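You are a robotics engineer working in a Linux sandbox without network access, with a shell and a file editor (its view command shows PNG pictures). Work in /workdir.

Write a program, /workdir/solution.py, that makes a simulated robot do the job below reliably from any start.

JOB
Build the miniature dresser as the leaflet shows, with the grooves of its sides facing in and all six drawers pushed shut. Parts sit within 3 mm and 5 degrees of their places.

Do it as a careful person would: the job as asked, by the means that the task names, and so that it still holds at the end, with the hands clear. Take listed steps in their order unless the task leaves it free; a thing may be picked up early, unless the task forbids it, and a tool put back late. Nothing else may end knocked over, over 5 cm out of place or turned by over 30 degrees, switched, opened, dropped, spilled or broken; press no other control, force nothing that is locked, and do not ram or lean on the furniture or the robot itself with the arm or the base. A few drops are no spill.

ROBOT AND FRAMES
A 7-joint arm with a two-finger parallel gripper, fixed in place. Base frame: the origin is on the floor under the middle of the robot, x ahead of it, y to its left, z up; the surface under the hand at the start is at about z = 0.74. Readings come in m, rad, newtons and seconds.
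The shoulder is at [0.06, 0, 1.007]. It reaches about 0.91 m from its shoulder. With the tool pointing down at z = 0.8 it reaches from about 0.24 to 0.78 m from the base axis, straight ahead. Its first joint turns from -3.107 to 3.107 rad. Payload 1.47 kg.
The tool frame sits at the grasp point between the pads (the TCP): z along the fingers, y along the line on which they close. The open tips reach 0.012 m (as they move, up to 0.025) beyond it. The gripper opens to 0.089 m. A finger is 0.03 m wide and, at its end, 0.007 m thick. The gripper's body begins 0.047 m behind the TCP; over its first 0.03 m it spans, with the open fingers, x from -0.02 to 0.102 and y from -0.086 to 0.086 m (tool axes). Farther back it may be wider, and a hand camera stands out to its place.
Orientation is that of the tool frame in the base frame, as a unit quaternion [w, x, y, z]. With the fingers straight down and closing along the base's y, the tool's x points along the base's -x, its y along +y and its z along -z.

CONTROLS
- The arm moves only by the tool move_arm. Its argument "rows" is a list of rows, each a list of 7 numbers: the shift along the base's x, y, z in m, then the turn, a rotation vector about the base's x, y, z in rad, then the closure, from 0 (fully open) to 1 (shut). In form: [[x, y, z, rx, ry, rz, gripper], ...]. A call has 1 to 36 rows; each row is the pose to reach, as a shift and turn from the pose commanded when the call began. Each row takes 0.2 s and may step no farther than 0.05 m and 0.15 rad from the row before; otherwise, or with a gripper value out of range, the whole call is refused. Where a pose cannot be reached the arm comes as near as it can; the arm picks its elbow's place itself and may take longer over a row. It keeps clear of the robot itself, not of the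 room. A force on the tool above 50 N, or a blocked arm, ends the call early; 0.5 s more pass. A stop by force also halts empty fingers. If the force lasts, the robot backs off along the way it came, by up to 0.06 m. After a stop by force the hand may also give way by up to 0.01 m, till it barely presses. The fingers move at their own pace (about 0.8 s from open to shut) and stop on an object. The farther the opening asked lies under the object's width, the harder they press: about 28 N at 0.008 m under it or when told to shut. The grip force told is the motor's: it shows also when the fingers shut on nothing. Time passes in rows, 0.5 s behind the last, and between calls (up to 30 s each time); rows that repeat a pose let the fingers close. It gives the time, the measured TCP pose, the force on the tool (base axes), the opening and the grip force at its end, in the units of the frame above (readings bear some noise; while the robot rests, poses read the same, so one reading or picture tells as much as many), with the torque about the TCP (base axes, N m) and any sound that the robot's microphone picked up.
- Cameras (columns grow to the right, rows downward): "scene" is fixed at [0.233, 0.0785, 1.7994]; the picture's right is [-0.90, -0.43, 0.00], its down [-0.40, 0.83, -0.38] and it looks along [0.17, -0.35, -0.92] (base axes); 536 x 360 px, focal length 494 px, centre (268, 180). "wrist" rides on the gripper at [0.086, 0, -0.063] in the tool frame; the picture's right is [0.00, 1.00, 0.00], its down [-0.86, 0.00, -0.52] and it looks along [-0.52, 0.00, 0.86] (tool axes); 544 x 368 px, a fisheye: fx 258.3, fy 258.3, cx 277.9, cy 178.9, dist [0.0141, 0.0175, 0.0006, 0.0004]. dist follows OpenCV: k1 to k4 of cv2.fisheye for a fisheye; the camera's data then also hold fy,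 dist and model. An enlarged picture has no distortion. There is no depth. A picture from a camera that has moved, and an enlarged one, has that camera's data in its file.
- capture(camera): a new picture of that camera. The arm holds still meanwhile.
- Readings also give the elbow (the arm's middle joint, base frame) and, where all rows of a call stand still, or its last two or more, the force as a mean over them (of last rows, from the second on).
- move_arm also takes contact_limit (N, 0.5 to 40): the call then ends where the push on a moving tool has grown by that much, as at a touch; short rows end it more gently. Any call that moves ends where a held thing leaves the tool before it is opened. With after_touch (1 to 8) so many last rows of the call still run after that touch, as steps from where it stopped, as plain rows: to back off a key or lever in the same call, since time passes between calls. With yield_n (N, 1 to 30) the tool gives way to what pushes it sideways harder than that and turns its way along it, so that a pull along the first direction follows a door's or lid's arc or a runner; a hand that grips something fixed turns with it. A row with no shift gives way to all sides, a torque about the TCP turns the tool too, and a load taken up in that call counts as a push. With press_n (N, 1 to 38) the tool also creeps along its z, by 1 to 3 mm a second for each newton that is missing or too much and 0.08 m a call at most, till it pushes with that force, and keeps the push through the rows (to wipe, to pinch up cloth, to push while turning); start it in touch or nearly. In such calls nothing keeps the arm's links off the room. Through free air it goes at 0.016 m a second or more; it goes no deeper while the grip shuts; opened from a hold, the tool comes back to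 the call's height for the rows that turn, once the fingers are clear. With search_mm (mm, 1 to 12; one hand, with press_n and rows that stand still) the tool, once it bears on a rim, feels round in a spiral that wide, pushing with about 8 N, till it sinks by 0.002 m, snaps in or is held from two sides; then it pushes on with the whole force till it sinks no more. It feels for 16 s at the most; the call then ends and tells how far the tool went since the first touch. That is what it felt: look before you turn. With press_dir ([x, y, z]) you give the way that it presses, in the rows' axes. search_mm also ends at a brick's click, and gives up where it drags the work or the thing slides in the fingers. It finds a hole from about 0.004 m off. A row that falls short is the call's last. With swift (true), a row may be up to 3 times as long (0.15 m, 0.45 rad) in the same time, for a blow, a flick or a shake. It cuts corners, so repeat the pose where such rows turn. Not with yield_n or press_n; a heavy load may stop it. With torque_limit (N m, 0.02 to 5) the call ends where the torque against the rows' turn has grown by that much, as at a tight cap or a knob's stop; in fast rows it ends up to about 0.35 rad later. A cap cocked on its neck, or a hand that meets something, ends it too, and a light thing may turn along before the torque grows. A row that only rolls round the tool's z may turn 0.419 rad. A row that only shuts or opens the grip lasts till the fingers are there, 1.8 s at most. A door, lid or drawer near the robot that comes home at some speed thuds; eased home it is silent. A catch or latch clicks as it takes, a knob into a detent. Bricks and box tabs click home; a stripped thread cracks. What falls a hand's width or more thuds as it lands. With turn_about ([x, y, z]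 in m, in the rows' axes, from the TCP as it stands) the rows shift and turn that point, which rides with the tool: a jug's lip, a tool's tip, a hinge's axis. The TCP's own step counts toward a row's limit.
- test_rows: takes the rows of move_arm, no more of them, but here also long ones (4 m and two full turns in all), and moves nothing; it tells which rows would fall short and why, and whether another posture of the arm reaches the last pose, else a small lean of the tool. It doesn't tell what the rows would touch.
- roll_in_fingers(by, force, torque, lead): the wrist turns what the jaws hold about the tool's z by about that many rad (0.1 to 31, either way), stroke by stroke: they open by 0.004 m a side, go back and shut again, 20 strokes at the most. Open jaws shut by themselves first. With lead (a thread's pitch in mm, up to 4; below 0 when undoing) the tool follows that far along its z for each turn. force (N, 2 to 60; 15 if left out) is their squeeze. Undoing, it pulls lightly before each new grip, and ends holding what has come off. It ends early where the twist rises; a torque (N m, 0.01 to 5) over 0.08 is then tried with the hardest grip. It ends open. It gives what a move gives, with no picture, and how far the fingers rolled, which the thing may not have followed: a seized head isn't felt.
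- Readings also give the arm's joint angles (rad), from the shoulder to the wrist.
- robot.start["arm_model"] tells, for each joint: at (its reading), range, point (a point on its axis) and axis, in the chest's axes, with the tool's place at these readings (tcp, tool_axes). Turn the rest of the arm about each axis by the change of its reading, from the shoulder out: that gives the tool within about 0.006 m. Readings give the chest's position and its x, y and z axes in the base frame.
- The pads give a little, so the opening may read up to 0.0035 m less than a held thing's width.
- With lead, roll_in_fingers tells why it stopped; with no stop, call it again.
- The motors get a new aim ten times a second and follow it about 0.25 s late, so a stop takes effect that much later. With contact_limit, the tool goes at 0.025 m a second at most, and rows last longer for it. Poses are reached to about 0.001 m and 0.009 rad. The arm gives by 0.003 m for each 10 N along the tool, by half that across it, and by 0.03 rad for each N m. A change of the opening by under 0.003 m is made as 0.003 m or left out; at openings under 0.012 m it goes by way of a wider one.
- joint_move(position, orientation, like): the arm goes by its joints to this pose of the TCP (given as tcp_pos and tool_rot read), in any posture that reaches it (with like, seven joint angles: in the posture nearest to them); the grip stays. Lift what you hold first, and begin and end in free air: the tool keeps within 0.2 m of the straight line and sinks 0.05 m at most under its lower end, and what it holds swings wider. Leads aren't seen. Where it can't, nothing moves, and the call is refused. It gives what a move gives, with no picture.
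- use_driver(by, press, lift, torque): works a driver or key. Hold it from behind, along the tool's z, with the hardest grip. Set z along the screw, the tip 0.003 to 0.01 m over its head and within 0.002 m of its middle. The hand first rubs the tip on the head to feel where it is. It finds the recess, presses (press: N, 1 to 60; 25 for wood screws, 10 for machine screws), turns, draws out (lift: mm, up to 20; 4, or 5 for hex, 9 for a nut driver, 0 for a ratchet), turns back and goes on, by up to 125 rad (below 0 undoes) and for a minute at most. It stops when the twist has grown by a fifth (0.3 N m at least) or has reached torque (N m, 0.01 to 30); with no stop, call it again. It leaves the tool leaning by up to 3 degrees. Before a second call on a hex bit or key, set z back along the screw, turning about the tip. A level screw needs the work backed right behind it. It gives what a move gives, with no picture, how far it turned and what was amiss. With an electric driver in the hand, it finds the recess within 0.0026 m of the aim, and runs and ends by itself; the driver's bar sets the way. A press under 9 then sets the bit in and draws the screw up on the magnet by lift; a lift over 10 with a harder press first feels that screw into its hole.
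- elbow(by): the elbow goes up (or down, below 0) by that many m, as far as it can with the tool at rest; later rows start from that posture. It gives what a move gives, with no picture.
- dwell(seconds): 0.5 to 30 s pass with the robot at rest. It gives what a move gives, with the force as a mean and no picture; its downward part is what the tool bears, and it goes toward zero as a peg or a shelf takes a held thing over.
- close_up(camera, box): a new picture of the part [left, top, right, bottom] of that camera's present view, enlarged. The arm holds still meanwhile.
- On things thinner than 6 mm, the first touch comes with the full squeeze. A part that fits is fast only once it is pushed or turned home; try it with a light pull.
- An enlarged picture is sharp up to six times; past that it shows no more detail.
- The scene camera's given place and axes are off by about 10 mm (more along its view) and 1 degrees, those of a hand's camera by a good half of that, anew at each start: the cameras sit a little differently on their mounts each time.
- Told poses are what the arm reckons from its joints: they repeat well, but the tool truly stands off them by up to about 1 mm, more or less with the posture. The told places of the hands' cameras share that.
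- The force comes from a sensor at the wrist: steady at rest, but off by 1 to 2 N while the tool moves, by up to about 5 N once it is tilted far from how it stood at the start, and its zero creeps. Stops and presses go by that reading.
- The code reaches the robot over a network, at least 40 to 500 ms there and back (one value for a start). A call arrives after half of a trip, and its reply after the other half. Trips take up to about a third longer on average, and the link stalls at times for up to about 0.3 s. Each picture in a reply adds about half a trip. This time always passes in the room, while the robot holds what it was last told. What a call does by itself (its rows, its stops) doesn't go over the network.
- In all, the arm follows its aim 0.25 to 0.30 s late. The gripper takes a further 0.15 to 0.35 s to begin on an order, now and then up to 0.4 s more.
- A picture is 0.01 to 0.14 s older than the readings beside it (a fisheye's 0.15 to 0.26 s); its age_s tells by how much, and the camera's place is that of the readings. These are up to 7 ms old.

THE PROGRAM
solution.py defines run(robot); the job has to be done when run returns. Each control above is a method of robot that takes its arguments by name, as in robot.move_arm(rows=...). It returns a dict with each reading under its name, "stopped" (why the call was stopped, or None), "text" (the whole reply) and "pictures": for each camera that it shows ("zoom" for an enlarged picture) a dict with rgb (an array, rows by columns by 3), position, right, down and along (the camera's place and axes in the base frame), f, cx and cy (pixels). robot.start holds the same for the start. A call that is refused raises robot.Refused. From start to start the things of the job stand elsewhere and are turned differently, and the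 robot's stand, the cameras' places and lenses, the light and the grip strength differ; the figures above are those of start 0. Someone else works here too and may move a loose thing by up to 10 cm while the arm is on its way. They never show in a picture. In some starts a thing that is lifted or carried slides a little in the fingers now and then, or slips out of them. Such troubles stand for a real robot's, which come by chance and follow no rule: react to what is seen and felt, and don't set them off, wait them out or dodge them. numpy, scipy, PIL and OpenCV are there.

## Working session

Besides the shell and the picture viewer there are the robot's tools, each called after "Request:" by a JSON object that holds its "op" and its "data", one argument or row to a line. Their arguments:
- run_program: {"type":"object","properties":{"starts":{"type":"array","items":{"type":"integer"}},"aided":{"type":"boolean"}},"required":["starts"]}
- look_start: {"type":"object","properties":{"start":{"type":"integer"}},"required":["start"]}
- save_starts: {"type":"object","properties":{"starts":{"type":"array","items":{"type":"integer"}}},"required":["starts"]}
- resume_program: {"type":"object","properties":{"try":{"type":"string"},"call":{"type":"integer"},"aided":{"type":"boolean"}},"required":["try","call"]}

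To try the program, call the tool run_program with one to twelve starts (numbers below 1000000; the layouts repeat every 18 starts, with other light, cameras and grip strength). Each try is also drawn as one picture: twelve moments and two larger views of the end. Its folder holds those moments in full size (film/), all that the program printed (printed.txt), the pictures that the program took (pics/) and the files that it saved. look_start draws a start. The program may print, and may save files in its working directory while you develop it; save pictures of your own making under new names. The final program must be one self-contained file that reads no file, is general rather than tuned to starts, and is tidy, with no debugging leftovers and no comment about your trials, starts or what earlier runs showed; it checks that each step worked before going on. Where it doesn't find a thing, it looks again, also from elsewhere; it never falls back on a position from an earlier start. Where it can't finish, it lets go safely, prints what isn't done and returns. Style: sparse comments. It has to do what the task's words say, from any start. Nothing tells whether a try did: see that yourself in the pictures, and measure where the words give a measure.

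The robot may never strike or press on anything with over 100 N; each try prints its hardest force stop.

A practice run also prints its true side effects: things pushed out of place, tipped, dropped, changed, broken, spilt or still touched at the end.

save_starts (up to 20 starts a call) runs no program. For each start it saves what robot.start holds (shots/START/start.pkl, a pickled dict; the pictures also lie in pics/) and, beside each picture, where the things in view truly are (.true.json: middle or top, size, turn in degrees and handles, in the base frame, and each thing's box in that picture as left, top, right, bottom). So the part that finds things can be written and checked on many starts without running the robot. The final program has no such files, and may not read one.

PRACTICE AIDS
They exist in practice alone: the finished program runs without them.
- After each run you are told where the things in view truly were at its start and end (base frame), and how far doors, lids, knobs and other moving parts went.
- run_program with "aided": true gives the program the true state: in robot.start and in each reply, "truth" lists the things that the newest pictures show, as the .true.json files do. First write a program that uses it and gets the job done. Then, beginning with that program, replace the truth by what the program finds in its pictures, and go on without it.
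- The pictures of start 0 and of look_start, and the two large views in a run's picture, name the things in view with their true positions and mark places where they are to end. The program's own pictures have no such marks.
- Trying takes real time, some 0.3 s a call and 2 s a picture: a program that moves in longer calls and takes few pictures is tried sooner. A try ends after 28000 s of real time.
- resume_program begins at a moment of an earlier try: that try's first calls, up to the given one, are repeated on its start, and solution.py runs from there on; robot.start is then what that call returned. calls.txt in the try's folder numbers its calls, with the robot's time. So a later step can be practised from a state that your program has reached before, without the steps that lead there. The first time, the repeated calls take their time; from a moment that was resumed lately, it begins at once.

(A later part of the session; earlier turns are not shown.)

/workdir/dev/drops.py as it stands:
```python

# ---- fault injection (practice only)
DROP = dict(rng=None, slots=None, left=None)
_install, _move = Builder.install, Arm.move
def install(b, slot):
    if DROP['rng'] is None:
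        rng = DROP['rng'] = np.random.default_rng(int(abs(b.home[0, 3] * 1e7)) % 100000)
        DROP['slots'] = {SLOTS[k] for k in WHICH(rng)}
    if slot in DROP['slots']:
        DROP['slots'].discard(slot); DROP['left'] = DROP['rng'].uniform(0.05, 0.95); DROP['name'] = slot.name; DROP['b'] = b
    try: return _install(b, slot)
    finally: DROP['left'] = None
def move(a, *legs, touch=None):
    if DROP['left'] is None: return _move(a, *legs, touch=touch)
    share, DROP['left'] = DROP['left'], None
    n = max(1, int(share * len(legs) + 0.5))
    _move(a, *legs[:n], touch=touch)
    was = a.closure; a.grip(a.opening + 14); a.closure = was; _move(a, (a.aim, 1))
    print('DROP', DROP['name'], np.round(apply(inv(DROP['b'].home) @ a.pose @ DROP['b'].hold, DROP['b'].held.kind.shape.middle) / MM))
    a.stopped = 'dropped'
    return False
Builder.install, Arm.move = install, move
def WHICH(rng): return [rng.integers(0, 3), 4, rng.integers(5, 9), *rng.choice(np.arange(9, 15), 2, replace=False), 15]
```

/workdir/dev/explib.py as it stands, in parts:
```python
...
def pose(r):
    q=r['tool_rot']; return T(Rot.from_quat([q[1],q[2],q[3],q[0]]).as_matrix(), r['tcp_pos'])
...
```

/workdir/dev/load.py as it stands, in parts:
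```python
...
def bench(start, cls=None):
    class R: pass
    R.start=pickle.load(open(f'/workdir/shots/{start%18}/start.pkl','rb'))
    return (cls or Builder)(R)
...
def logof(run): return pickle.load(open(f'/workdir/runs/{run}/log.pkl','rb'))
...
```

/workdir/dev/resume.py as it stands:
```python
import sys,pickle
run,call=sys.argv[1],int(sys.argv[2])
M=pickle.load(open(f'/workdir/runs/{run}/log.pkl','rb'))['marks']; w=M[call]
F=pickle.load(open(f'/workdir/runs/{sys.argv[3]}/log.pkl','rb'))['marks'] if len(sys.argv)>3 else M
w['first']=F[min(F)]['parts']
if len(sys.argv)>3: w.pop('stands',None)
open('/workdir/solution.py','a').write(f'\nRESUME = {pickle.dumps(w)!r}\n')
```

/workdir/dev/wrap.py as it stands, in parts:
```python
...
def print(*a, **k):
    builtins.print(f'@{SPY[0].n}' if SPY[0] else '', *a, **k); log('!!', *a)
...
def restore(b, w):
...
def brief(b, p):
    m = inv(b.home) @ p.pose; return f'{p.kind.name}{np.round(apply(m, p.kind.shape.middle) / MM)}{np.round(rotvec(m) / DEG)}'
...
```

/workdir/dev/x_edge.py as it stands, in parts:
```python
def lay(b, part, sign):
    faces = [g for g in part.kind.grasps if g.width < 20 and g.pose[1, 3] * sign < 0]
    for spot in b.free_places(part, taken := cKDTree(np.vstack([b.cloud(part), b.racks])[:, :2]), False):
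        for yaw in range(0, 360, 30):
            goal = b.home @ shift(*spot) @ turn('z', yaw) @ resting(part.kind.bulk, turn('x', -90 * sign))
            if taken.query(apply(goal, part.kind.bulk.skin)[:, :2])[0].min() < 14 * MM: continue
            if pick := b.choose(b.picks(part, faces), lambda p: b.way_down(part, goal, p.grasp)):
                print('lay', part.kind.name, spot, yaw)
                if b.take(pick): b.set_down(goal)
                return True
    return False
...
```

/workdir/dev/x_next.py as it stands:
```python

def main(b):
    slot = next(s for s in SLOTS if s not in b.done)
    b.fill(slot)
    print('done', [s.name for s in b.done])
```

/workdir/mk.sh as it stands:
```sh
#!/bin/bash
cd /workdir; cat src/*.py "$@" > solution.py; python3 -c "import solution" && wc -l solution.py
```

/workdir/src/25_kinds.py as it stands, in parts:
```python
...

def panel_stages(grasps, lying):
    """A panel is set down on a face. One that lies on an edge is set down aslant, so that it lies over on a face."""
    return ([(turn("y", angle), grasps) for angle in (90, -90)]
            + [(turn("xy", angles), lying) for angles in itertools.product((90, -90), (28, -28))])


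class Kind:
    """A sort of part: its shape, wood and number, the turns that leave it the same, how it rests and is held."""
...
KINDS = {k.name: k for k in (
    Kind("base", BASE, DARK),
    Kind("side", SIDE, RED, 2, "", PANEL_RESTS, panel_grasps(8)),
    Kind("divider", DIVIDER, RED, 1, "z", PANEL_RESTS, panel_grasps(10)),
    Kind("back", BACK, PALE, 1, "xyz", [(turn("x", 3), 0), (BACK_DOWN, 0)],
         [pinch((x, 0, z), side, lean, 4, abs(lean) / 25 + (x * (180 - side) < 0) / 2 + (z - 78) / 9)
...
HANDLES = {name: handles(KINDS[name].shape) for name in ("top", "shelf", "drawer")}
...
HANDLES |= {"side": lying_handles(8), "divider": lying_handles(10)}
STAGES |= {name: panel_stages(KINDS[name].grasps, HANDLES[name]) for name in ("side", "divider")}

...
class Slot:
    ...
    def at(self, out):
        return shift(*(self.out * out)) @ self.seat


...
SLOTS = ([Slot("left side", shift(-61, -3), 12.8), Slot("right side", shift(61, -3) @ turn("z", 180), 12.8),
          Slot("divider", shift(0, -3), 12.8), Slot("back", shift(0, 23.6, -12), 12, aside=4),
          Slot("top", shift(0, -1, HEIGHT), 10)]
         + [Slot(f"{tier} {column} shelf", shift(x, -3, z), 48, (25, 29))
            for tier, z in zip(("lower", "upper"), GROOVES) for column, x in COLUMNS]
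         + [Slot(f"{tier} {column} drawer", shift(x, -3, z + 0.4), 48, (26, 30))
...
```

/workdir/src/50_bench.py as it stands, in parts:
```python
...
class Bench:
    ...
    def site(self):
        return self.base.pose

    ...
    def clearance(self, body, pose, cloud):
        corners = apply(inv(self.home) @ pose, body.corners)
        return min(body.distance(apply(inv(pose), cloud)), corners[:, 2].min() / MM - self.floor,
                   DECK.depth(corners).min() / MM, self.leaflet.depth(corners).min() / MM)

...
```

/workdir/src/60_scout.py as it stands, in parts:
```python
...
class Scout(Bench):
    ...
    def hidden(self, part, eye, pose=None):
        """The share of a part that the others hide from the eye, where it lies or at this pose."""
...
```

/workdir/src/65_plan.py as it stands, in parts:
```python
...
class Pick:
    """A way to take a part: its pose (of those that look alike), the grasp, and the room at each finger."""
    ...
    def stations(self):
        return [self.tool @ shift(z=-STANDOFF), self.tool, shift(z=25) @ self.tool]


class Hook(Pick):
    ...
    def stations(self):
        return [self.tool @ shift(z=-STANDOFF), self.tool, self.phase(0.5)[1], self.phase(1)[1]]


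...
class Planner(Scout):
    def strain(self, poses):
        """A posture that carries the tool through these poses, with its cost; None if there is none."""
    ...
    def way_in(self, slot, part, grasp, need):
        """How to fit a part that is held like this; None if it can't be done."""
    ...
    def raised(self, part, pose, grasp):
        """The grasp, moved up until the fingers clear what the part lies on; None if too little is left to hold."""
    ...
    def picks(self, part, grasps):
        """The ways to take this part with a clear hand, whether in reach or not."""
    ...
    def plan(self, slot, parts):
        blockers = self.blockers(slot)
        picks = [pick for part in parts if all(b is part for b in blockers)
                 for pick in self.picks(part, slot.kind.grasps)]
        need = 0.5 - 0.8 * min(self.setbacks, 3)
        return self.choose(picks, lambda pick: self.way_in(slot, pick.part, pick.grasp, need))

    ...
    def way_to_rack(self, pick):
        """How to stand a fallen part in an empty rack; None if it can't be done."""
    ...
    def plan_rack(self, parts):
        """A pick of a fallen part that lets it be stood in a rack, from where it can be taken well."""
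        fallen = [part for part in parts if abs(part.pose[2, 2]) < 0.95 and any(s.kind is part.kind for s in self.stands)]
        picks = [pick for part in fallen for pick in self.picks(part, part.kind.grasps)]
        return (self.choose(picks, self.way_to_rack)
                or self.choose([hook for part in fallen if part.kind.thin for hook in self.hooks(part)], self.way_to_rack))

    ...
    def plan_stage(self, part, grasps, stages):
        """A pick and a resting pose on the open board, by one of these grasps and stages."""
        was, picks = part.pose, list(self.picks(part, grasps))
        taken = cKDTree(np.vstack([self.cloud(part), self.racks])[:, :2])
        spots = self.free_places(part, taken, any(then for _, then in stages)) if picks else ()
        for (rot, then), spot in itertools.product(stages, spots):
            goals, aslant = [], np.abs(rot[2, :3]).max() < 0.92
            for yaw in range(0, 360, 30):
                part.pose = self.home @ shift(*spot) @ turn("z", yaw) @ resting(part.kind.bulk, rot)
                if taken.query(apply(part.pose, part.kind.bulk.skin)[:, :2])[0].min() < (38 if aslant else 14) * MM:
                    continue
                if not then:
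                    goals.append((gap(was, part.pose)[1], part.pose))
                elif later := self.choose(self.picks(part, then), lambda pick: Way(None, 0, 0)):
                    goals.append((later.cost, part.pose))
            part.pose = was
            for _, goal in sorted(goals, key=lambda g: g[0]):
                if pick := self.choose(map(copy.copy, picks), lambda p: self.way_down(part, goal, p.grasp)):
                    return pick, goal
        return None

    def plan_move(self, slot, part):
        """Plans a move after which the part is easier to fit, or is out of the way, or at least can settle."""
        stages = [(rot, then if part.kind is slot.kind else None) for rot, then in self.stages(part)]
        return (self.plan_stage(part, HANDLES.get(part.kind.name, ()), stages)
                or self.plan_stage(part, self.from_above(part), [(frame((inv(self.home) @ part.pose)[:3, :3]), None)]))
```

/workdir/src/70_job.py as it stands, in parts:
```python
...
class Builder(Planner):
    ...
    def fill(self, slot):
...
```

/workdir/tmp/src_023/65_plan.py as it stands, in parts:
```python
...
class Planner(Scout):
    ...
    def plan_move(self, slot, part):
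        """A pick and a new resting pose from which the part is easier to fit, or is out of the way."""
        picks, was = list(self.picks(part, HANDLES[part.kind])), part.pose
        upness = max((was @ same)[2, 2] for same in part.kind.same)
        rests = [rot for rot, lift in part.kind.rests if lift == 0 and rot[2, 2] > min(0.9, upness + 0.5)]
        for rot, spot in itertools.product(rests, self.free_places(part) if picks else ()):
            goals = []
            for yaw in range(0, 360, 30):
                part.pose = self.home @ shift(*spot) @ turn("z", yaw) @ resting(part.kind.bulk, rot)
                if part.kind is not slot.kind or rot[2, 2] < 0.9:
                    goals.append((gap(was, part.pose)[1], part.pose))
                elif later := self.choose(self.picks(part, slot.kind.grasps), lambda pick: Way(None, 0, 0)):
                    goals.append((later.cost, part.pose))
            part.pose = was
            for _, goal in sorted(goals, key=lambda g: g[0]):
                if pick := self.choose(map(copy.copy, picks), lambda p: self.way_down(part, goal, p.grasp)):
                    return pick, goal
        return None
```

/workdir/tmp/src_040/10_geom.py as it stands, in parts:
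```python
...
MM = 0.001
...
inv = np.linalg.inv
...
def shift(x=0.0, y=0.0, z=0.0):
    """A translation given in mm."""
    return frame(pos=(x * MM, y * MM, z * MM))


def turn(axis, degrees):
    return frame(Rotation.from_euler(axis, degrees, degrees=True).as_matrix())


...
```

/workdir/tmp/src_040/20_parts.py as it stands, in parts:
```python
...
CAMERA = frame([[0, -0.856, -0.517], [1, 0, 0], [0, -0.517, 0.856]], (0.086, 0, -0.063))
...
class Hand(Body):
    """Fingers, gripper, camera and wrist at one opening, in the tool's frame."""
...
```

```bash
cd /workdir; for r in 042_start115 043_start110; do echo $r; grep -n "capture" runs/$r/calls.txt | head -3; grep -m3 "^  \[" runs/$r/log.txt | cut -c1-100; done; grep -n " 420\.\| 419\.\| 421\." runs/042_start115/calls.txt; grep "mark 281" runs/043_start110/log.txt; grep -B3 "mark 281" runs/043_start110/log.txt | cut -c1-200; grep -B3 "mark 36" runs/042_start115/log.txt | cut -c1-200;
```

```text
042_start115
159:159 352.9 s capture
  [3] move_arm rows=7 lim=None t=355.6 p=[455.2 364.9 961.1] F=[-0.9  1.2 -1.1] w=39.2 q=[ 0.76  0.6
  [4] move_arm rows=1 lim=None t=357.5 p=[455.2 364.8 961. ] F=[-0.9  1.1 -0.9] w=88.9 q=[ 0.76  0.6
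  [7] move_arm rows=6 lim=None t=361.8 p=[458.3 228.7 961.7] F=[-0.7  1.4 -0.5] w=88.9 q=[ 0.58  0.2
043_start110
123:123 237.9 s capture
  [3] move_arm rows=4 lim=None t=239.7 p=[517.3 233.7 960.9] F=[-0.6  0.1  0.3] w=39.2 q=[ 0.73  0.0
  [4] move_arm rows=1 lim=None t=241.4 p=[517.1 233.7 960.5] F=[-0.4  0.1  0.2] w=88.8 q=[ 0.73  0.0
  [7] move_arm rows=5 lim=None t=244.5 p=[517.7  97.5 960.4] F=[0.  0.3 0.1] w=88.8 q=[ 0.55  0.   -
192:192 419.7 s dwell
193:193 420.0 s close_up
194:194 421.6 s move_arm
== right side mark 281 t=824
  fit 76 @281 base+: d=[ 8.22 -0.82 -0.02][0.   0.01 0.41] sup=0.42 bal=0.25 ev=14 n=227
  fit 77 @281 base+: d=[-0.75  0.14 -0.02][-0.    0.    0.06] sup=0.17 bal=0.18 ev=-20 n=251
  fit 78 @281 base+: d=[-16.35 -18.99  -0.01][ 0.   -0.01  6.48] sup=0.71 bal=0.60 ev=67 n=275
== right side mark 281 t=824
  [33] move_arm rows=1 lim=None t=416.8 p=[336.  396.5 825. ] F=[ 1.9 -0.2 -1. ] w=56.3 q=[ 1.11  0.17 -0.02  2.4  -1.38  0.54  2.17] 
  [34] move_arm rows=1 lim=None t=418.3 p=[335.6 396.5 825.2] F=[ 1.5 -0.6 -0.7] w=65.6 q=[ 1.11  0.17 -0.02  2.4  -1.39  0.55  2.17] 
  fit 13 @36 divider: d=[ 0.12 -0.84 -4.28][ 4.98 -0.04  0.63] sup=0.70 bal=0.65 ev=108 n=351
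== divider mark 36 t=420
```

```bash
cd /workdir; ./mk.sh dev/wrap.py dev/x_next.py; python3 dev/resume.py 042_start115 36 041_start115
```

```text
2194 solution.py
```

Request:
{"op": "resume_program", "data": {
  "try": "042_start115",
  "call": 193
}}

```text
start 115: the program ran to its end; ended at 1072 s after 338 calls; force stops 0; side effects: none; picture: runs/047_start115/film.png
truly, at the start (base frame, m): dresser side middle [0.415, 0.2, 0.805], turned -90.0 degrees; dresser divider middle [0.415, 0.265, 0.805], turned -90.0 degrees; dresser side middle [0.415, 0.33, 0.805], turned 90.0 degrees; dresser back middle [0.502, 0.32, 0.8], turned -90.0 degrees; dresser top middle [0.312, 0.225, 0.762], turned -90.0 degrees; gallery rail middle [0.33, 0.385, 0.763], turned -90.0 degrees; drawer shelf middle [0.31, -0.085, 0.76], turned -90.0 degrees; drawer shelf middle [0.31, -0.165, 0.76], turned -90.0 degrees; drawer shelf middle [0.31, -0.245, 0.76], turned -90.0 degrees; drawer shelf middle [0.31, -0.325, 0.76], turned -90.0 degrees; miniature drawer middle [0.492, -0.092, 0.762], turned 48.0 degrees; miniature drawer middle [0.52, -0.276, 0.762], turned 178.0 degrees; miniature drawer middle [0.445, -0.383, 0.759], turned 32.0 degrees; miniature drawer middle [0.294, 0.076, 0.762], turned 62.0 degrees; miniature drawer middle [0.402, -0.14, 0.762], turned -100.0 degrees; miniature drawer middle [0.386, -0.247, 0.762], turned 27.0 degrees
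truly, at the end (base frame, m): dresser side middle [0.465, 0.111, 0.813], turned -90.0 degrees; dresser divider middle [0.415, 0.41, 0.773], turned -56.0 degrees; dresser side middle [0.465, -0.011, 0.813], turned 90.0 degrees; dresser back middle [0.5, 0.32, 0.8], turned -90.0 degrees; dresser top middle [0.312, 0.225, 0.762], turned -90.0 degrees; gallery rail middle [0.33, 0.385, 0.763], turned -90.0 degrees; drawer shelf middle [0.31, -0.085, 0.76], turned -90.0 degrees; drawer shelf middle [0.31, -0.165, 0.76], turned -90.0 degrees; drawer shelf middle [0.31, -0.245, 0.76], turned -90.0 degrees; drawer shelf middle [0.31, -0.325, 0.76], turned -90.0 degrees; miniature drawer middle [0.511, -0.16, 0.762], turned 60.0 degrees; miniature drawer middle [0.52, -0.276, 0.762], turned 178.0 degrees; miniature drawer middle [0.445, -0.383, 0.759], turned 32.0 degrees; miniature drawer middle [0.493, 0.2, 0.762], turned 60.0 degrees; miniature drawer middle [0.402, -0.14, 0.762], turned -100.0 degrees; miniature drawer middle [0.386, -0.247, 0.762], turned 27.0 degrees
@3 divider: the arm was stopped on its way (out of reach)
@23 divider: the divider isn't where it was
@175 divider: the arm was stopped on its way (stopped in row 6: the held thing left the tool; the commanded pose is now the measured one)
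@298 divider: no divider can be brought to its place
@311 divider: no divider can be brought to its place
@325 divider: no divider can be brought to its place
@337 divider: no divider can be brought to its place
@337 Stopped: the divider couldn't be fitted.
@337 drift [0.52 0.48] -0.2
@338 Not done: divider, back, top, lower left shelf, lower right shelf, upper left shelf, upper right shelf, bottom left drawer, bottom right drawer, middle left drawer, middle right drawer, upper left drawer, upper right drawer, rail.
@338 t 1072.0
```

View /workdir/runs/047_start115/film.png

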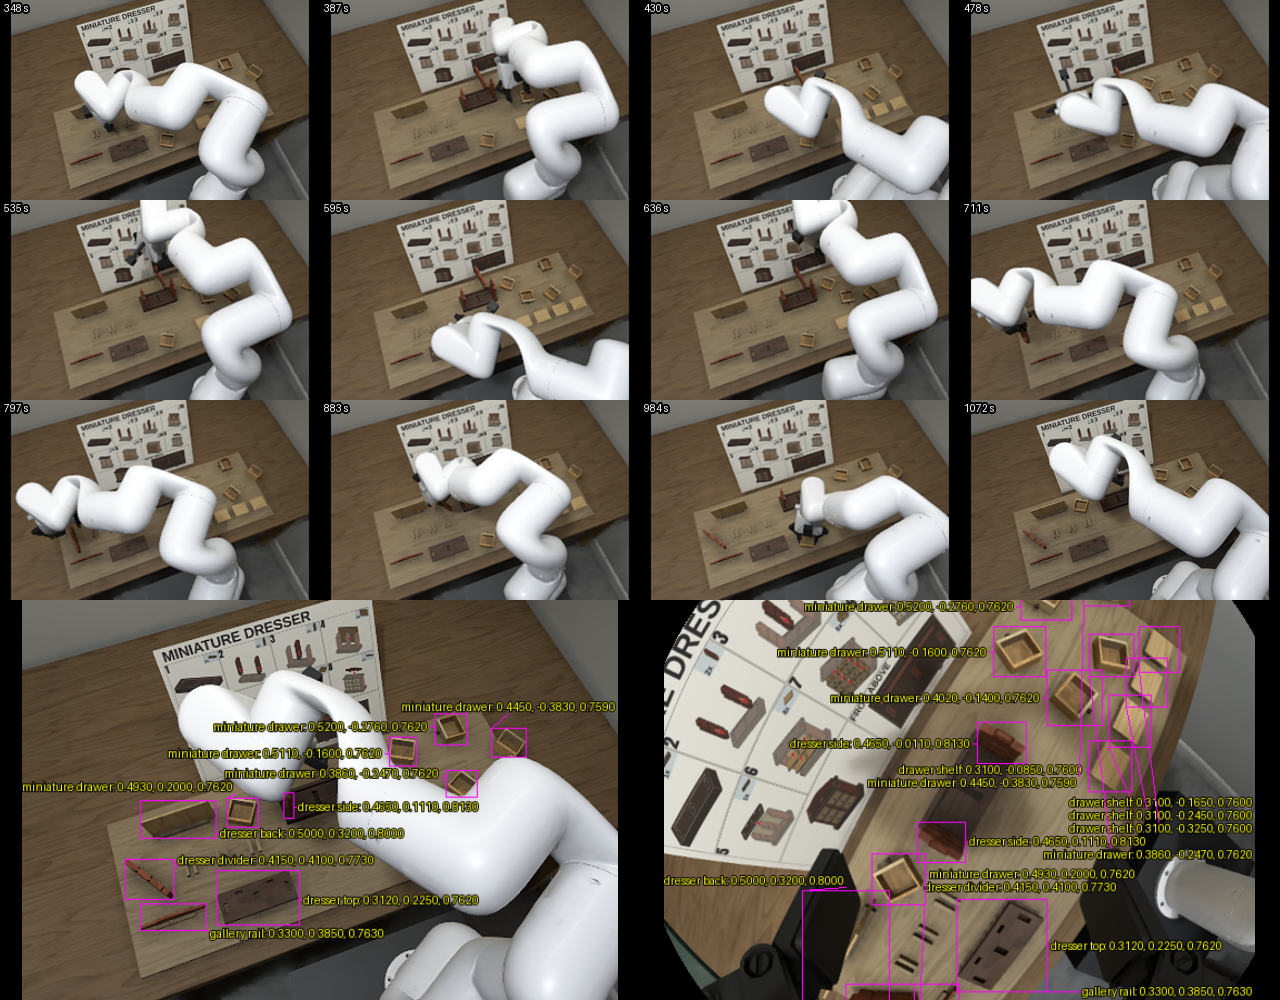

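```bash
cd /workdir; grep -n "mark\|!!\|take\|set down\|FOUND" runs/047_start115/log.txt | cut -c1-220 | sed 's/FOUND.*\(divider[^]]*\][^]]*\]\).*/FOUND \1/' | head -70
```

```text
1:== divider mark 2 t=418
2:  take divider[-361.  -50.  -14.][ 76. -64.  76.] cost 4.87 room 9 g [-22.   0.  87.] [ 0.71 -0.   -0.71] [ 1.14  0.18  0.    2.41 -1.52  0.62  2.31]
5:!! divider: the arm was stopped on its way (out of reach)
19:  FOUND 16 drawer[292. -86.  -7.][ -0.   0. 117.] drawer[139.  21.  -6.][ -0.   0. 138.] drawer[191. -62.  -6.][ -0.  -0. -10.] drawer[330.  49.  -7.][ -0.  -0. -92.] top[-176. -155.   -6.][  0. 180.   1.] shelf[ 374.
29:== divider mark 17 t=441
30:  take divider[-361.  -50.  -14.][ 62.  73. -63.] cost 6.84 room 9 g [-22.   0.  87.] [ 0.71 -0.   -0.71] [ 1.14  0.18  0.    2.41 -1.52  0.62  2.31]
38:!! divider: the divider isn't where it was
47:  FOUND 15 drawer[292. -86.  -7.][ -0.   0. 117.] drawer[139.  21.  -6.][ -0.   0. 138.] drawer[191. -62.  -6.][ -0.  -0. -10.] drawer[330.  49.  -7.][ -0.  -0. -92.] top[-176. -155.   -6.][  0. 180.   1.] shelf[ 374.
110:  FOUND 15 drawer[292. -87.  -8.][ -0.   1. 117.] drawer[139.  20.  -6.][ -0.  -0. 138.] drawer[191. -64.  -7.][  0.  -0. -10.] drawer[330.  49.  -7.][ -0.  -0. -92.] top[-175. -155.   -6.][ -0. 179.   0.] shelf[ 374
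160:  FOUND 16 drawer[292. -86.  -7.][ -0.   0. 117.] drawer[139.  20.  -7.][ -0.   0. 138.] drawer[191. -63.  -7.][  0.  -0. -10.] drawer[330.  50.  -7.][ -0.  -0. -92.] top[-176. -154.   -6.][  0. 180.   0.] shelf[ 374
172:== divider mark 130 t=645
173:!! make room divider
174:  take divider[40. 77. 16.][   9. -127. -126.] cost 1.10 room 9 g [-1. 19. 19.] [ 0.06 -1.    0.01] [ 0.02  0.11  0.    2.22 -0.    0.81 -0.08]
187:  set down [243.81 -18.53   4.94]
198:== divider mark 149 t=685
199:!! make room divider
200:  take divider[240.  26.   4.][   9. -127. -126.] cost 0.22 room 9 g [-1. 19. 44.] [ 0.06 -1.    0.01] [-0.41  0.17  0.    2.18 -0.    0.79 -0.51]
210:  set down [-356.16  -93.53    4.92]
220:== divider mark 165 t=722
221:!! make room divider
222:  take divider[-360.  -49.    5.][   9. -126. -126.] cost 0.15 room 9 g [-1. 19. 44.] [ 0.06 -1.    0.  ] [ 0.86  0.37  0.    1.9  -0.    0.87  0.76]
232:  set down [-124.97  -10.82    4.56]
235:!! divider: the arm was stopped on its way (stopped in row 6: the held thing left the tool; the commanded pose is now the measured one)
255:  FOUND 16 drawer[292. -86.  -7.][ -0.   0. 117.] drawer[139.  20.  -7.][ -0.   0. 138.] drawer[191. -63.  -7.][  0.  -0. -10.] drawer[330.  50.  -7.][ -0.  -0. -92.] top[-176. -154.   -6.][  0. 180.   0.] shelf[ 374
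266:== divider mark 197 t=785
267:!! make room divider
268:  take divider[-358.  -49.    4.][   4. -125. -125.] cost 0.67 room 9 g [-0. 19. 44.] [ 0. -1. -0.] [ 0.85  0.37  0.    1.91 -0.    0.87  0.78]
279:  set down [-125.63  -11.28    4.01]
289:== divider mark 214 t=826
290:!! make room divider
291:  take divider[-150.   26.    4.][  33. -108. -108.] cost 0.06 room 9 g [ 0. 19. 44.] [-0. -1.  0.] [ 0.43  0.18  0.    2.18 -0.    0.79 -0.17]
300:  set down [-335.67  -86.3     4.04]
311:== divider mark 230 t=859
312:!! make room divider
313:  take divider[-359.  -51.    4.][  33. -108. -108.] cost 0.07 room 9 g [-0. 19. 44.] [ 0. -1. -0.] [ 0.86  0.37  0.    1.91 -0.    0.87  0.26]
322:  set down [-125.63  -11.28    4.  ]
333:== divider mark 246 t=893
334:!! make room divider
335:  take drawer[139.  20.  -7.][ -0.   0. 138.] cost 0.22 room 9 g [ 0.  0. 32.] [ 0.  0. -1.] [-0.2   0.09 -0.    2.32 -0.01  0.73  0.52]
349:  set down [207.95  36.45 -20.  ]
356:== divider mark 263 t=928
357:!! make room divider
358:  take divider[-149.   25.    4.][  33. -108. -108.] cost 0.29 room 9 g [-0. 19. 44.] [ 0. -1.  0.] [ 0.43  0.17  0.    2.18 -0.    0.79 -0.17]
371:  set down [-335.6   -86.25    4.29]
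382:== divider mark 281 t=967
383:!! make room divider
384:  take drawer[ -29. -177.   -7.][  0.  -0. 152.] cost 0.89 room 9 g [ 0. -4. 32.] [ 0.    0.34 -0.94] [ 0.12 -0.26 -0.02  2.7   0.22  1.01  0.45]
396:  set down [-152.05   21.45  -20.  ]
405:== divider mark 298 t=1006
406:!! make room divider
407:!! divider: no divider can be brought to its place
416:  FOUND 16 drawer[292. -86.  -7.][ -0.   0. 117.] drawer[208.  37.  -8.][ -0.   0. 150.] drawer[191. -63.  -7.][  0.  -0. -10.] drawer[330.  50.  -7.][ -0.  -0. -92.] top[-176. -154.   -6.][  0. 180.   1.] shelf[ 374
426:== divider mark 311 t=1026
427:!! make room divider
428:!! divider: no divider can be brought to its place
441:  FOUND 16 drawer[292. -86.  -7.][ -0.   0. 117.] drawer[209.  38.  -6.][ -0.   0. 150.] drawer[191. -63.  -7.][  0.  -0. -10.] drawer[330.  50.  -7.][ -0.  -0. -92.] top[-176. -154.   -6.][  0. 180.   1.] shelf[ 374
451:== divider mark 325 t=1050
452:!! make room divider
453:!! divider: no divider can be brought to its place
459:  FOUND 16 drawer[292. -86.  -7.][ -0.   0. 117.] drawer[209.  38.  -6.][ -0.   0. 150.] drawer[191. -62.  -6.][  0.  -0. -10.] drawer[330.  50.  -7.][ -0.  -0. -92.] top[-176. -154.   -6.][  0. 180.   1.] shelf[ 374
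468:== divider mark 337 t=1069
469:!! make room divider
470:!! divider: no divider can be brought to its place
471:!! Stopped: the divider couldn't be fitted.
472:!! drift [0.52 0.48] -0.2
474:!! Not done: divider, back, top, lower left shelf, lower right shelf, upper left shelf, upper right shelf, bottom left drawer, bottom right drawer, middle left drawer, middle right drawer, upper left drawer, upper ri
475:!! t 1072.0
```

```bash
cd /workdir; ./mk.sh dev/wrap.py; cat > tmp/t.py <<'EOF'
from dev.load import *
M=logof('047_start115')['marks']
b=bench(115); restore(b,M[214])
slot=SLOTS[2]; part=[p for p in b.loose if p.kind is slot.kind][0]
print(brief(b,part), len(b.stands))
for g in slot.kind.grasps:
    res=[]
    for same in slot.kind.same:
        pk=Pick(part,part.pose@same,g,9,0)
        cloud=b.cloud(part); first=b.site@slot.approach@g.pose; last=b.site@slot.seat@g.pose
        res.append((round(b.hidden(part,(first@CAMERA)[:3,3],b.site@slot.approach),2), round(b.clearance(Hand.at(g.width+8),last,cloud),1), b.strain([first,last]) is not None, b.way_in(slot,part,g,0.5) is not None, b.way_to_rack(pk) is not None))
        break
    print(np.round(g.pose[:3,3]/MM), np.round(g.pose[:3,2],2), np.round(g.pose[:3,0],2), g.width, res)
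t=time.time(); print([ (np.round(p.grasp.pose[:3,3]/MM), p.cost, b.strain(p.stations()) is not None) for p in b.picks(part,slot.kind.grasps)], time.time()-t)
EOF
python3 -m tmp.t
```

```text
2189 solution.py
 divider[-150.   26.    4.][  33. -108. -108.] 4
 [ 0.  0. 81.] [ 0.  0. -1.] [ 1. -0.  0.] 48 [(np.float64(0.0), np.float64(27.9), True, True, True)]
 [ 3. -0. 81.] [-0.21  0.   -0.98] [ 0.98 -0.   -0.21] 48 [(np.float64(0.08), np.float64(15.5), True, True, True)]
 [-3.  0. 81.] [ 0.21 -0.   -0.98] [ 0.98 -0.    0.21] 48 [(np.float64(0.0), np.float64(29.7), True, True, True)]
 [ 5. -0. 80.] [-0.42  0.   -0.91] [ 0.91 -0.   -0.42] 48 [(np.float64(0.42), np.float64(4.3), True, False, True)]
 [-5.  0. 80.] [ 0.42 -0.   -0.91] [ 0.91 -0.    0.42] 48 [(np.float64(0.0), np.float64(19.4), True, True, True)]
 [ 9. -0. 87.] [-0.71  0.   -0.71] [ 0.71 -0.   -0.71] 48 [(np.float64(0.73), np.float64(-0.2), True, False, True)]
 [-9.  0. 87.] [ 0.71 -0.   -0.71] [ 0.71 -0.    0.71] 48 [(np.float64(0.0), np.float64(6.2), True, True, True)]
 [ 0.  0. 81.] [ 0.  0. -1.] [-1.  0.  0.] 48 [(np.float64(0.0), np.float64(27.9), True, True, True)]
 [-3.  0. 81.] [ 0.21 -0.   -0.98] [-0.98  0.   -0.21] 48 [(np.float64(0.09), np.float64(15.5), True, True, True)]
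 [ 3. -0. 81.] [-0.21  0.   -0.98] [-0.98  0.    0.21] 48 [(np.float64(0.0), np.float64(29.7), True, True, True)]
 [-5.  0. 80.] [ 0.42 -0.   -0.91] [-0.91  0.   -0.42] 48 [(np.float64(0.42), np.float64(4.3), True, False, True)]
 [ 5. -0. 80.] [-0.42  0.   -0.91] [-0.91  0.    0.42] 48 [(np.float64(0.0), np.float64(19.4), True, True, True)]
 [-9.  0. 87.] [ 0.71 -0.   -0.71] [-0.71  0.   -0.71] 48 [(np.float64(0.73), np.float64(-0.2), True, False, True)]
 [ 9. -0. 87.] [-0.71  0.   -0.71] [-0.71  0.    0.71] 48 [(np.float64(0.0), np.float64(6.2), True, True, True)]
 [  0. -20.  88.] [ 0.    0.62 -0.79] [ 0.   -0.79 -0.62] 10 [(np.float64(0.0), np.float64(22.8), True, True, True)]
 [  0. -22.  86.] [ 0.    0.77 -0.64] [ 0.   -0.64 -0.77] 10 [(np.float64(0.0), np.float64(22.9), True, True, True)]
 [ -0. -20.  88.] [ 0.    0.62 -0.79] [0.   0.79 0.62] 10 [(np.float64(0.0), np.float64(22.8), True, True, True)]
 [ -0. -22.  86.] [ 0.    0.77 -0.64] [0.   0.64 0.77] 10 [(np.float64(0.0), np.float64(22.9), False, False, True)]
 [ 0. 20. 88.] [ 0.   -0.62 -0.79] [ 0.   -0.79  0.62] 10 [(np.float64(0.0), np.float64(22.8), True, True, True)]
 [ 0. 22. 86.] [ 0.   -0.77 -0.64] [ 0.   -0.64  0.77] 10 [(np.float64(0.0), np.float64(-17.1), True, False, True)]
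 [ 0. 20. 88.] [-0.   -0.62 -0.79] [ 0.    0.79 -0.62] 10 [(np.float64(0.0), np.float64(22.8), True, True, True)]
 [ 0. 22. 86.] [-0.   -0.77 -0.64] [ 0.    0.64 -0.77] 10 [(np.float64(0.0), np.float64(-17.1), True, False, True)]
 [] 0.0937800407409668
```

```bash
cd /workdir; cat > tmp/t.py <<'EOF'
from dev.load import *
M=logof('047_start115')['marks']
for mk in (130,149,165,214,230):
    b=bench(115); restore(b,M[mk])
    slot=SLOTS[2]; part=[p for p in b.loose if p.kind is slot.kind][0]
    print(brief(b,part), np.round((inv(b.home)@part.pose)[:3,2],2))
    cloud,others=b.cloud(),b.cloud(part)
    for same in slot.kind.same:
      for g in slot.kind.grasps[14:]:
        pose=part.pose@same; tool=pose@g.pose
        if tool[2,2]<-0.6:
            print('   ',np.round(tool[2,[0,2]],2), b.raised(part,pose,g) is not None, [round(float(b.clearance(Hand.at(g.width+18),tool@shift(z=-k),cloud)),1) for k in (0,25)], round(float(b.clearance(Hand.at(g.width),tool,others)),1), round(float(b.clearance(Hand.at(g.width+4),tool,cloud)),1), b.strain(Pick(part,pose,g,9,0).stations()) is not None)
EOF
python3 -m tmp.t
```

```text
 divider[40. 77. 16.][   9. -127. -126.] [-0.09  1.   -0.01]
     [-0.79 -0.61] False [-63.9, -58.1] -63.9 -63.9 False
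     [-0.65 -0.76] False [-68.1, -57.1] -68.1 -68.1 False
     [ 0.79 -0.61] False [-63.9, -58.1] -63.9 -63.9 False
     [ 0.65 -0.76] False [-63.6, -52.2] -63.6 -63.6 False
     [ 0.79 -0.61] False [-63.9, -58.1] -63.9 -63.9 False
     [ 0.65 -0.76] False [-63.6, -52.2] -63.6 -63.6 False
     [-0.79 -0.61] False [-63.9, -58.1] -63.9 -63.9 False
     [-0.65 -0.76] False [-68.1, -57.1] -68.1 -68.1 False
 divider[240.  26.   4.][   9. -127. -126.] [-0.09  1.   -0.01]
     [-0.79 -0.61] False [-52.8, -62.8] -52.8 -52.8 False
     [-0.65 -0.76] False [-52.3, -52.9] -52.3 -52.3 True
     [ 0.79 -0.61] False [-52.8, -62.8] -52.8 -52.8 False
     [ 0.65 -0.76] True [-52.3, -52.9] -52.3 -52.3 True
     [ 0.79 -0.61] False [-52.8, -62.8] -52.8 -52.8 False
     [ 0.65 -0.76] True [-52.3, -52.9] -52.3 -52.3 True
     [-0.79 -0.61] False [-52.8, -62.8] -52.8 -52.8 False
     [-0.65 -0.76] False [-52.3, -52.9] -52.3 -52.3 True
 divider[-360.  -49.    5.][   9. -126. -126.] [-0.09  1.   -0.  ]
     [-0.79 -0.61] True [-11.6, -2.5] -7.8 -7.8 False
     [-0.64 -0.76] True [-14.8, -9.6] -14.8 -14.8 False
     [ 0.79 -0.61] True [-11.6, -2.5] -7.8 -7.8 False
     [ 0.64 -0.76] True [-14.8, -9.6] -14.8 -14.8 False
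     [ 0.79 -0.61] True [-11.6, -2.5] -7.8 -7.8 False
     [ 0.64 -0.76] True [-14.8, -9.6] -14.8 -14.8 False
     [-0.79 -0.61] True [-11.6, -2.5] -7.8 -7.8 False
     [-0.64 -0.76] True [-14.8, -9.6] -14.8 -14.8 False
 divider[-150.   26.    4.][  33. -108. -108.] [-0.56  0.83 -0.  ]
     [-0.79 -0.62] True [-23.4, -26.2] -23.4 -23.4 False
     [-0.64 -0.77] True [-23.4, -16.5] -23.4 -23.4 False
     [ 0.79 -0.62] True [-23.4, -26.2] -23.4 -23.4 False
     [ 0.64 -0.77] True [-23.4, -16.5] -23.4 -23.4 False
     [ 0.79 -0.62] True [-23.4, -26.2] -23.4 -23.4 False
     [ 0.64 -0.77] True [-23.4, -16.5] -23.4 -23.4 False
     [-0.79 -0.62] True [-23.4, -26.2] -23.4 -23.4 False
     [-0.64 -0.77] True [-23.4, -16.5] -23.4 -23.4 False
 divider[-359.  -51.    4.][  33. -108. -108.] [-0.56  0.83  0.  ]
     [-0.79 -0.62] True [-1.5, 9.0] -1.5 -1.5 False
     [-0.64 -0.77] True [8.6, 9.0] 9.6 2.0 False
     [ 0.79 -0.62] True [9.0, 9.0] 11.3 2.0 False
     [ 0.64 -0.77] True [8.6, 9.0] 9.6 2.0 False
     [ 0.79 -0.62] True [9.0, 9.0] 11.3 2.0 False
     [ 0.64 -0.77] True [8.6, 9.0] 9.6 2.0 False
     [-0.79 -0.62] True [-1.5, 9.0] -1.5 -1.5 False
     [-0.64 -0.77] True [8.6, 9.0] 9.6 2.0 False
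```

```bash
cd /workdir; cp -r src tmp/src_047; cat > tmp/e.py <<'EOF'
from tmp.sub import sub
sub('src/25_kinds.py','''def panel_stages(grasps, lying):
    """A panel is set down on a face. One that lies on an edge is set down aslant, so that it lies over on a face."""
    return ([(turn("y", angle), grasps) for angle in (90, -90)]
            + [(turn("xy", angles), lying) for angles in itertools.product((90, -90), (28, -28))])


''','')
sub('src/25_kinds.py','''STAGES |= {name: panel_stages(KINDS[name].grasps, HANDLES[name]) for name in ("side", "divider")}''',
'''STAGES |= {name: [(turn(axis, angle), KINDS[name].grasps) for axis in "xy" for angle in (90, -90)]
           for name in ("side", "divider")}''')
sub('src/65_plan.py','''            goals, aslant = [], np.abs(rot[2, :3]).max() < 0.92
''','''            goals = []
''')
sub('src/65_plan.py','''.min() < (38 if aslant else 14) * MM:''','''.min() < 14 * MM:''')
sub('src/65_plan.py','''        stages = [(rot, then if part.kind is slot.kind else None) for rot, then in self.stages(part)]
''','''        wanted = part.kind is slot.kind
        useful = [g for g in slot.kind.grasps if wanted and (
            self.way_in(slot, part, g, 0.5) or self.way_to_rack(Pick(part, part.pose, g, 0, 0)))]
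        stages = [(rot, ([g for g in then if g in useful] or then) if wanted else None) for rot, then in self.stages(part)]
''')
EOF
python3 -m tmp.e; ./mk.sh dev/wrap.py; cat > tmp/t.py <<'EOF'
from dev.load import *
M=logof('047_start115')['marks']
for mk in (130,149,165,214,230):
    b=bench(115); restore(b,M[mk])
    slot=SLOTS[2]; part=[p for p in b.loose if p.kind is slot.kind][0]
    t=time.time(); r=b.plan_move(slot,part)
    print(brief(b,part), time.time()-t)
    if r:
        part.pose=r[1]; print('  ->',brief(b,part), np.round(r[0].grasp.pose[:3,2],2), b.plan(slot,[part]) is not None, b.plan_rack([part]) is not None)
EOF
python3 -m tmp.t
```

```text
2187 solution.py
 divider[40. 77. 16.][   9. -127. -126.] 1.886948823928833
   -> divider[240.  25.   4.][81. 47. 47.] [ 0.   -0.94  0.34] True True
 divider[240.  26.   4.][   9. -127. -126.] 2.1251463890075684
   -> divider[240.  25.   4.][81. 47. 47.] [ 0. -1. -0.] True True
 divider[-360.  -49.    5.][   9. -126. -126.] 2.108076333999634
   -> divider[-360.  -50.    4.][88. 24. 24.] [-0. -1. -0.] True True
 divider[-150.   26.    4.][  33. -108. -108.] 2.158618450164795
   -> divider[-360.  -50.    4.][88. 24. 24.] [-0. -1. -0.] True True
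 divider[-359.  -51.    4.][  33. -108. -108.] 2.0906291007995605
   -> divider[-360.  -50.    4.][88. 24. 24.] [ 0. -1. -0.] True True
```

```bash
cd /workdir; cat > dev/x_panels.py <<'EOF'

def WHICH(rng): return [0, 1, 2]
def main(b):
    for slot in SLOTS[:3]:
        try: b.fill(slot)
        except Trouble as t:
            print('FAILED', t); break
EOF
./mk.sh dev/wrap.py dev/drops.py dev/x_panels.py
```

```text
2217 solution.py
```

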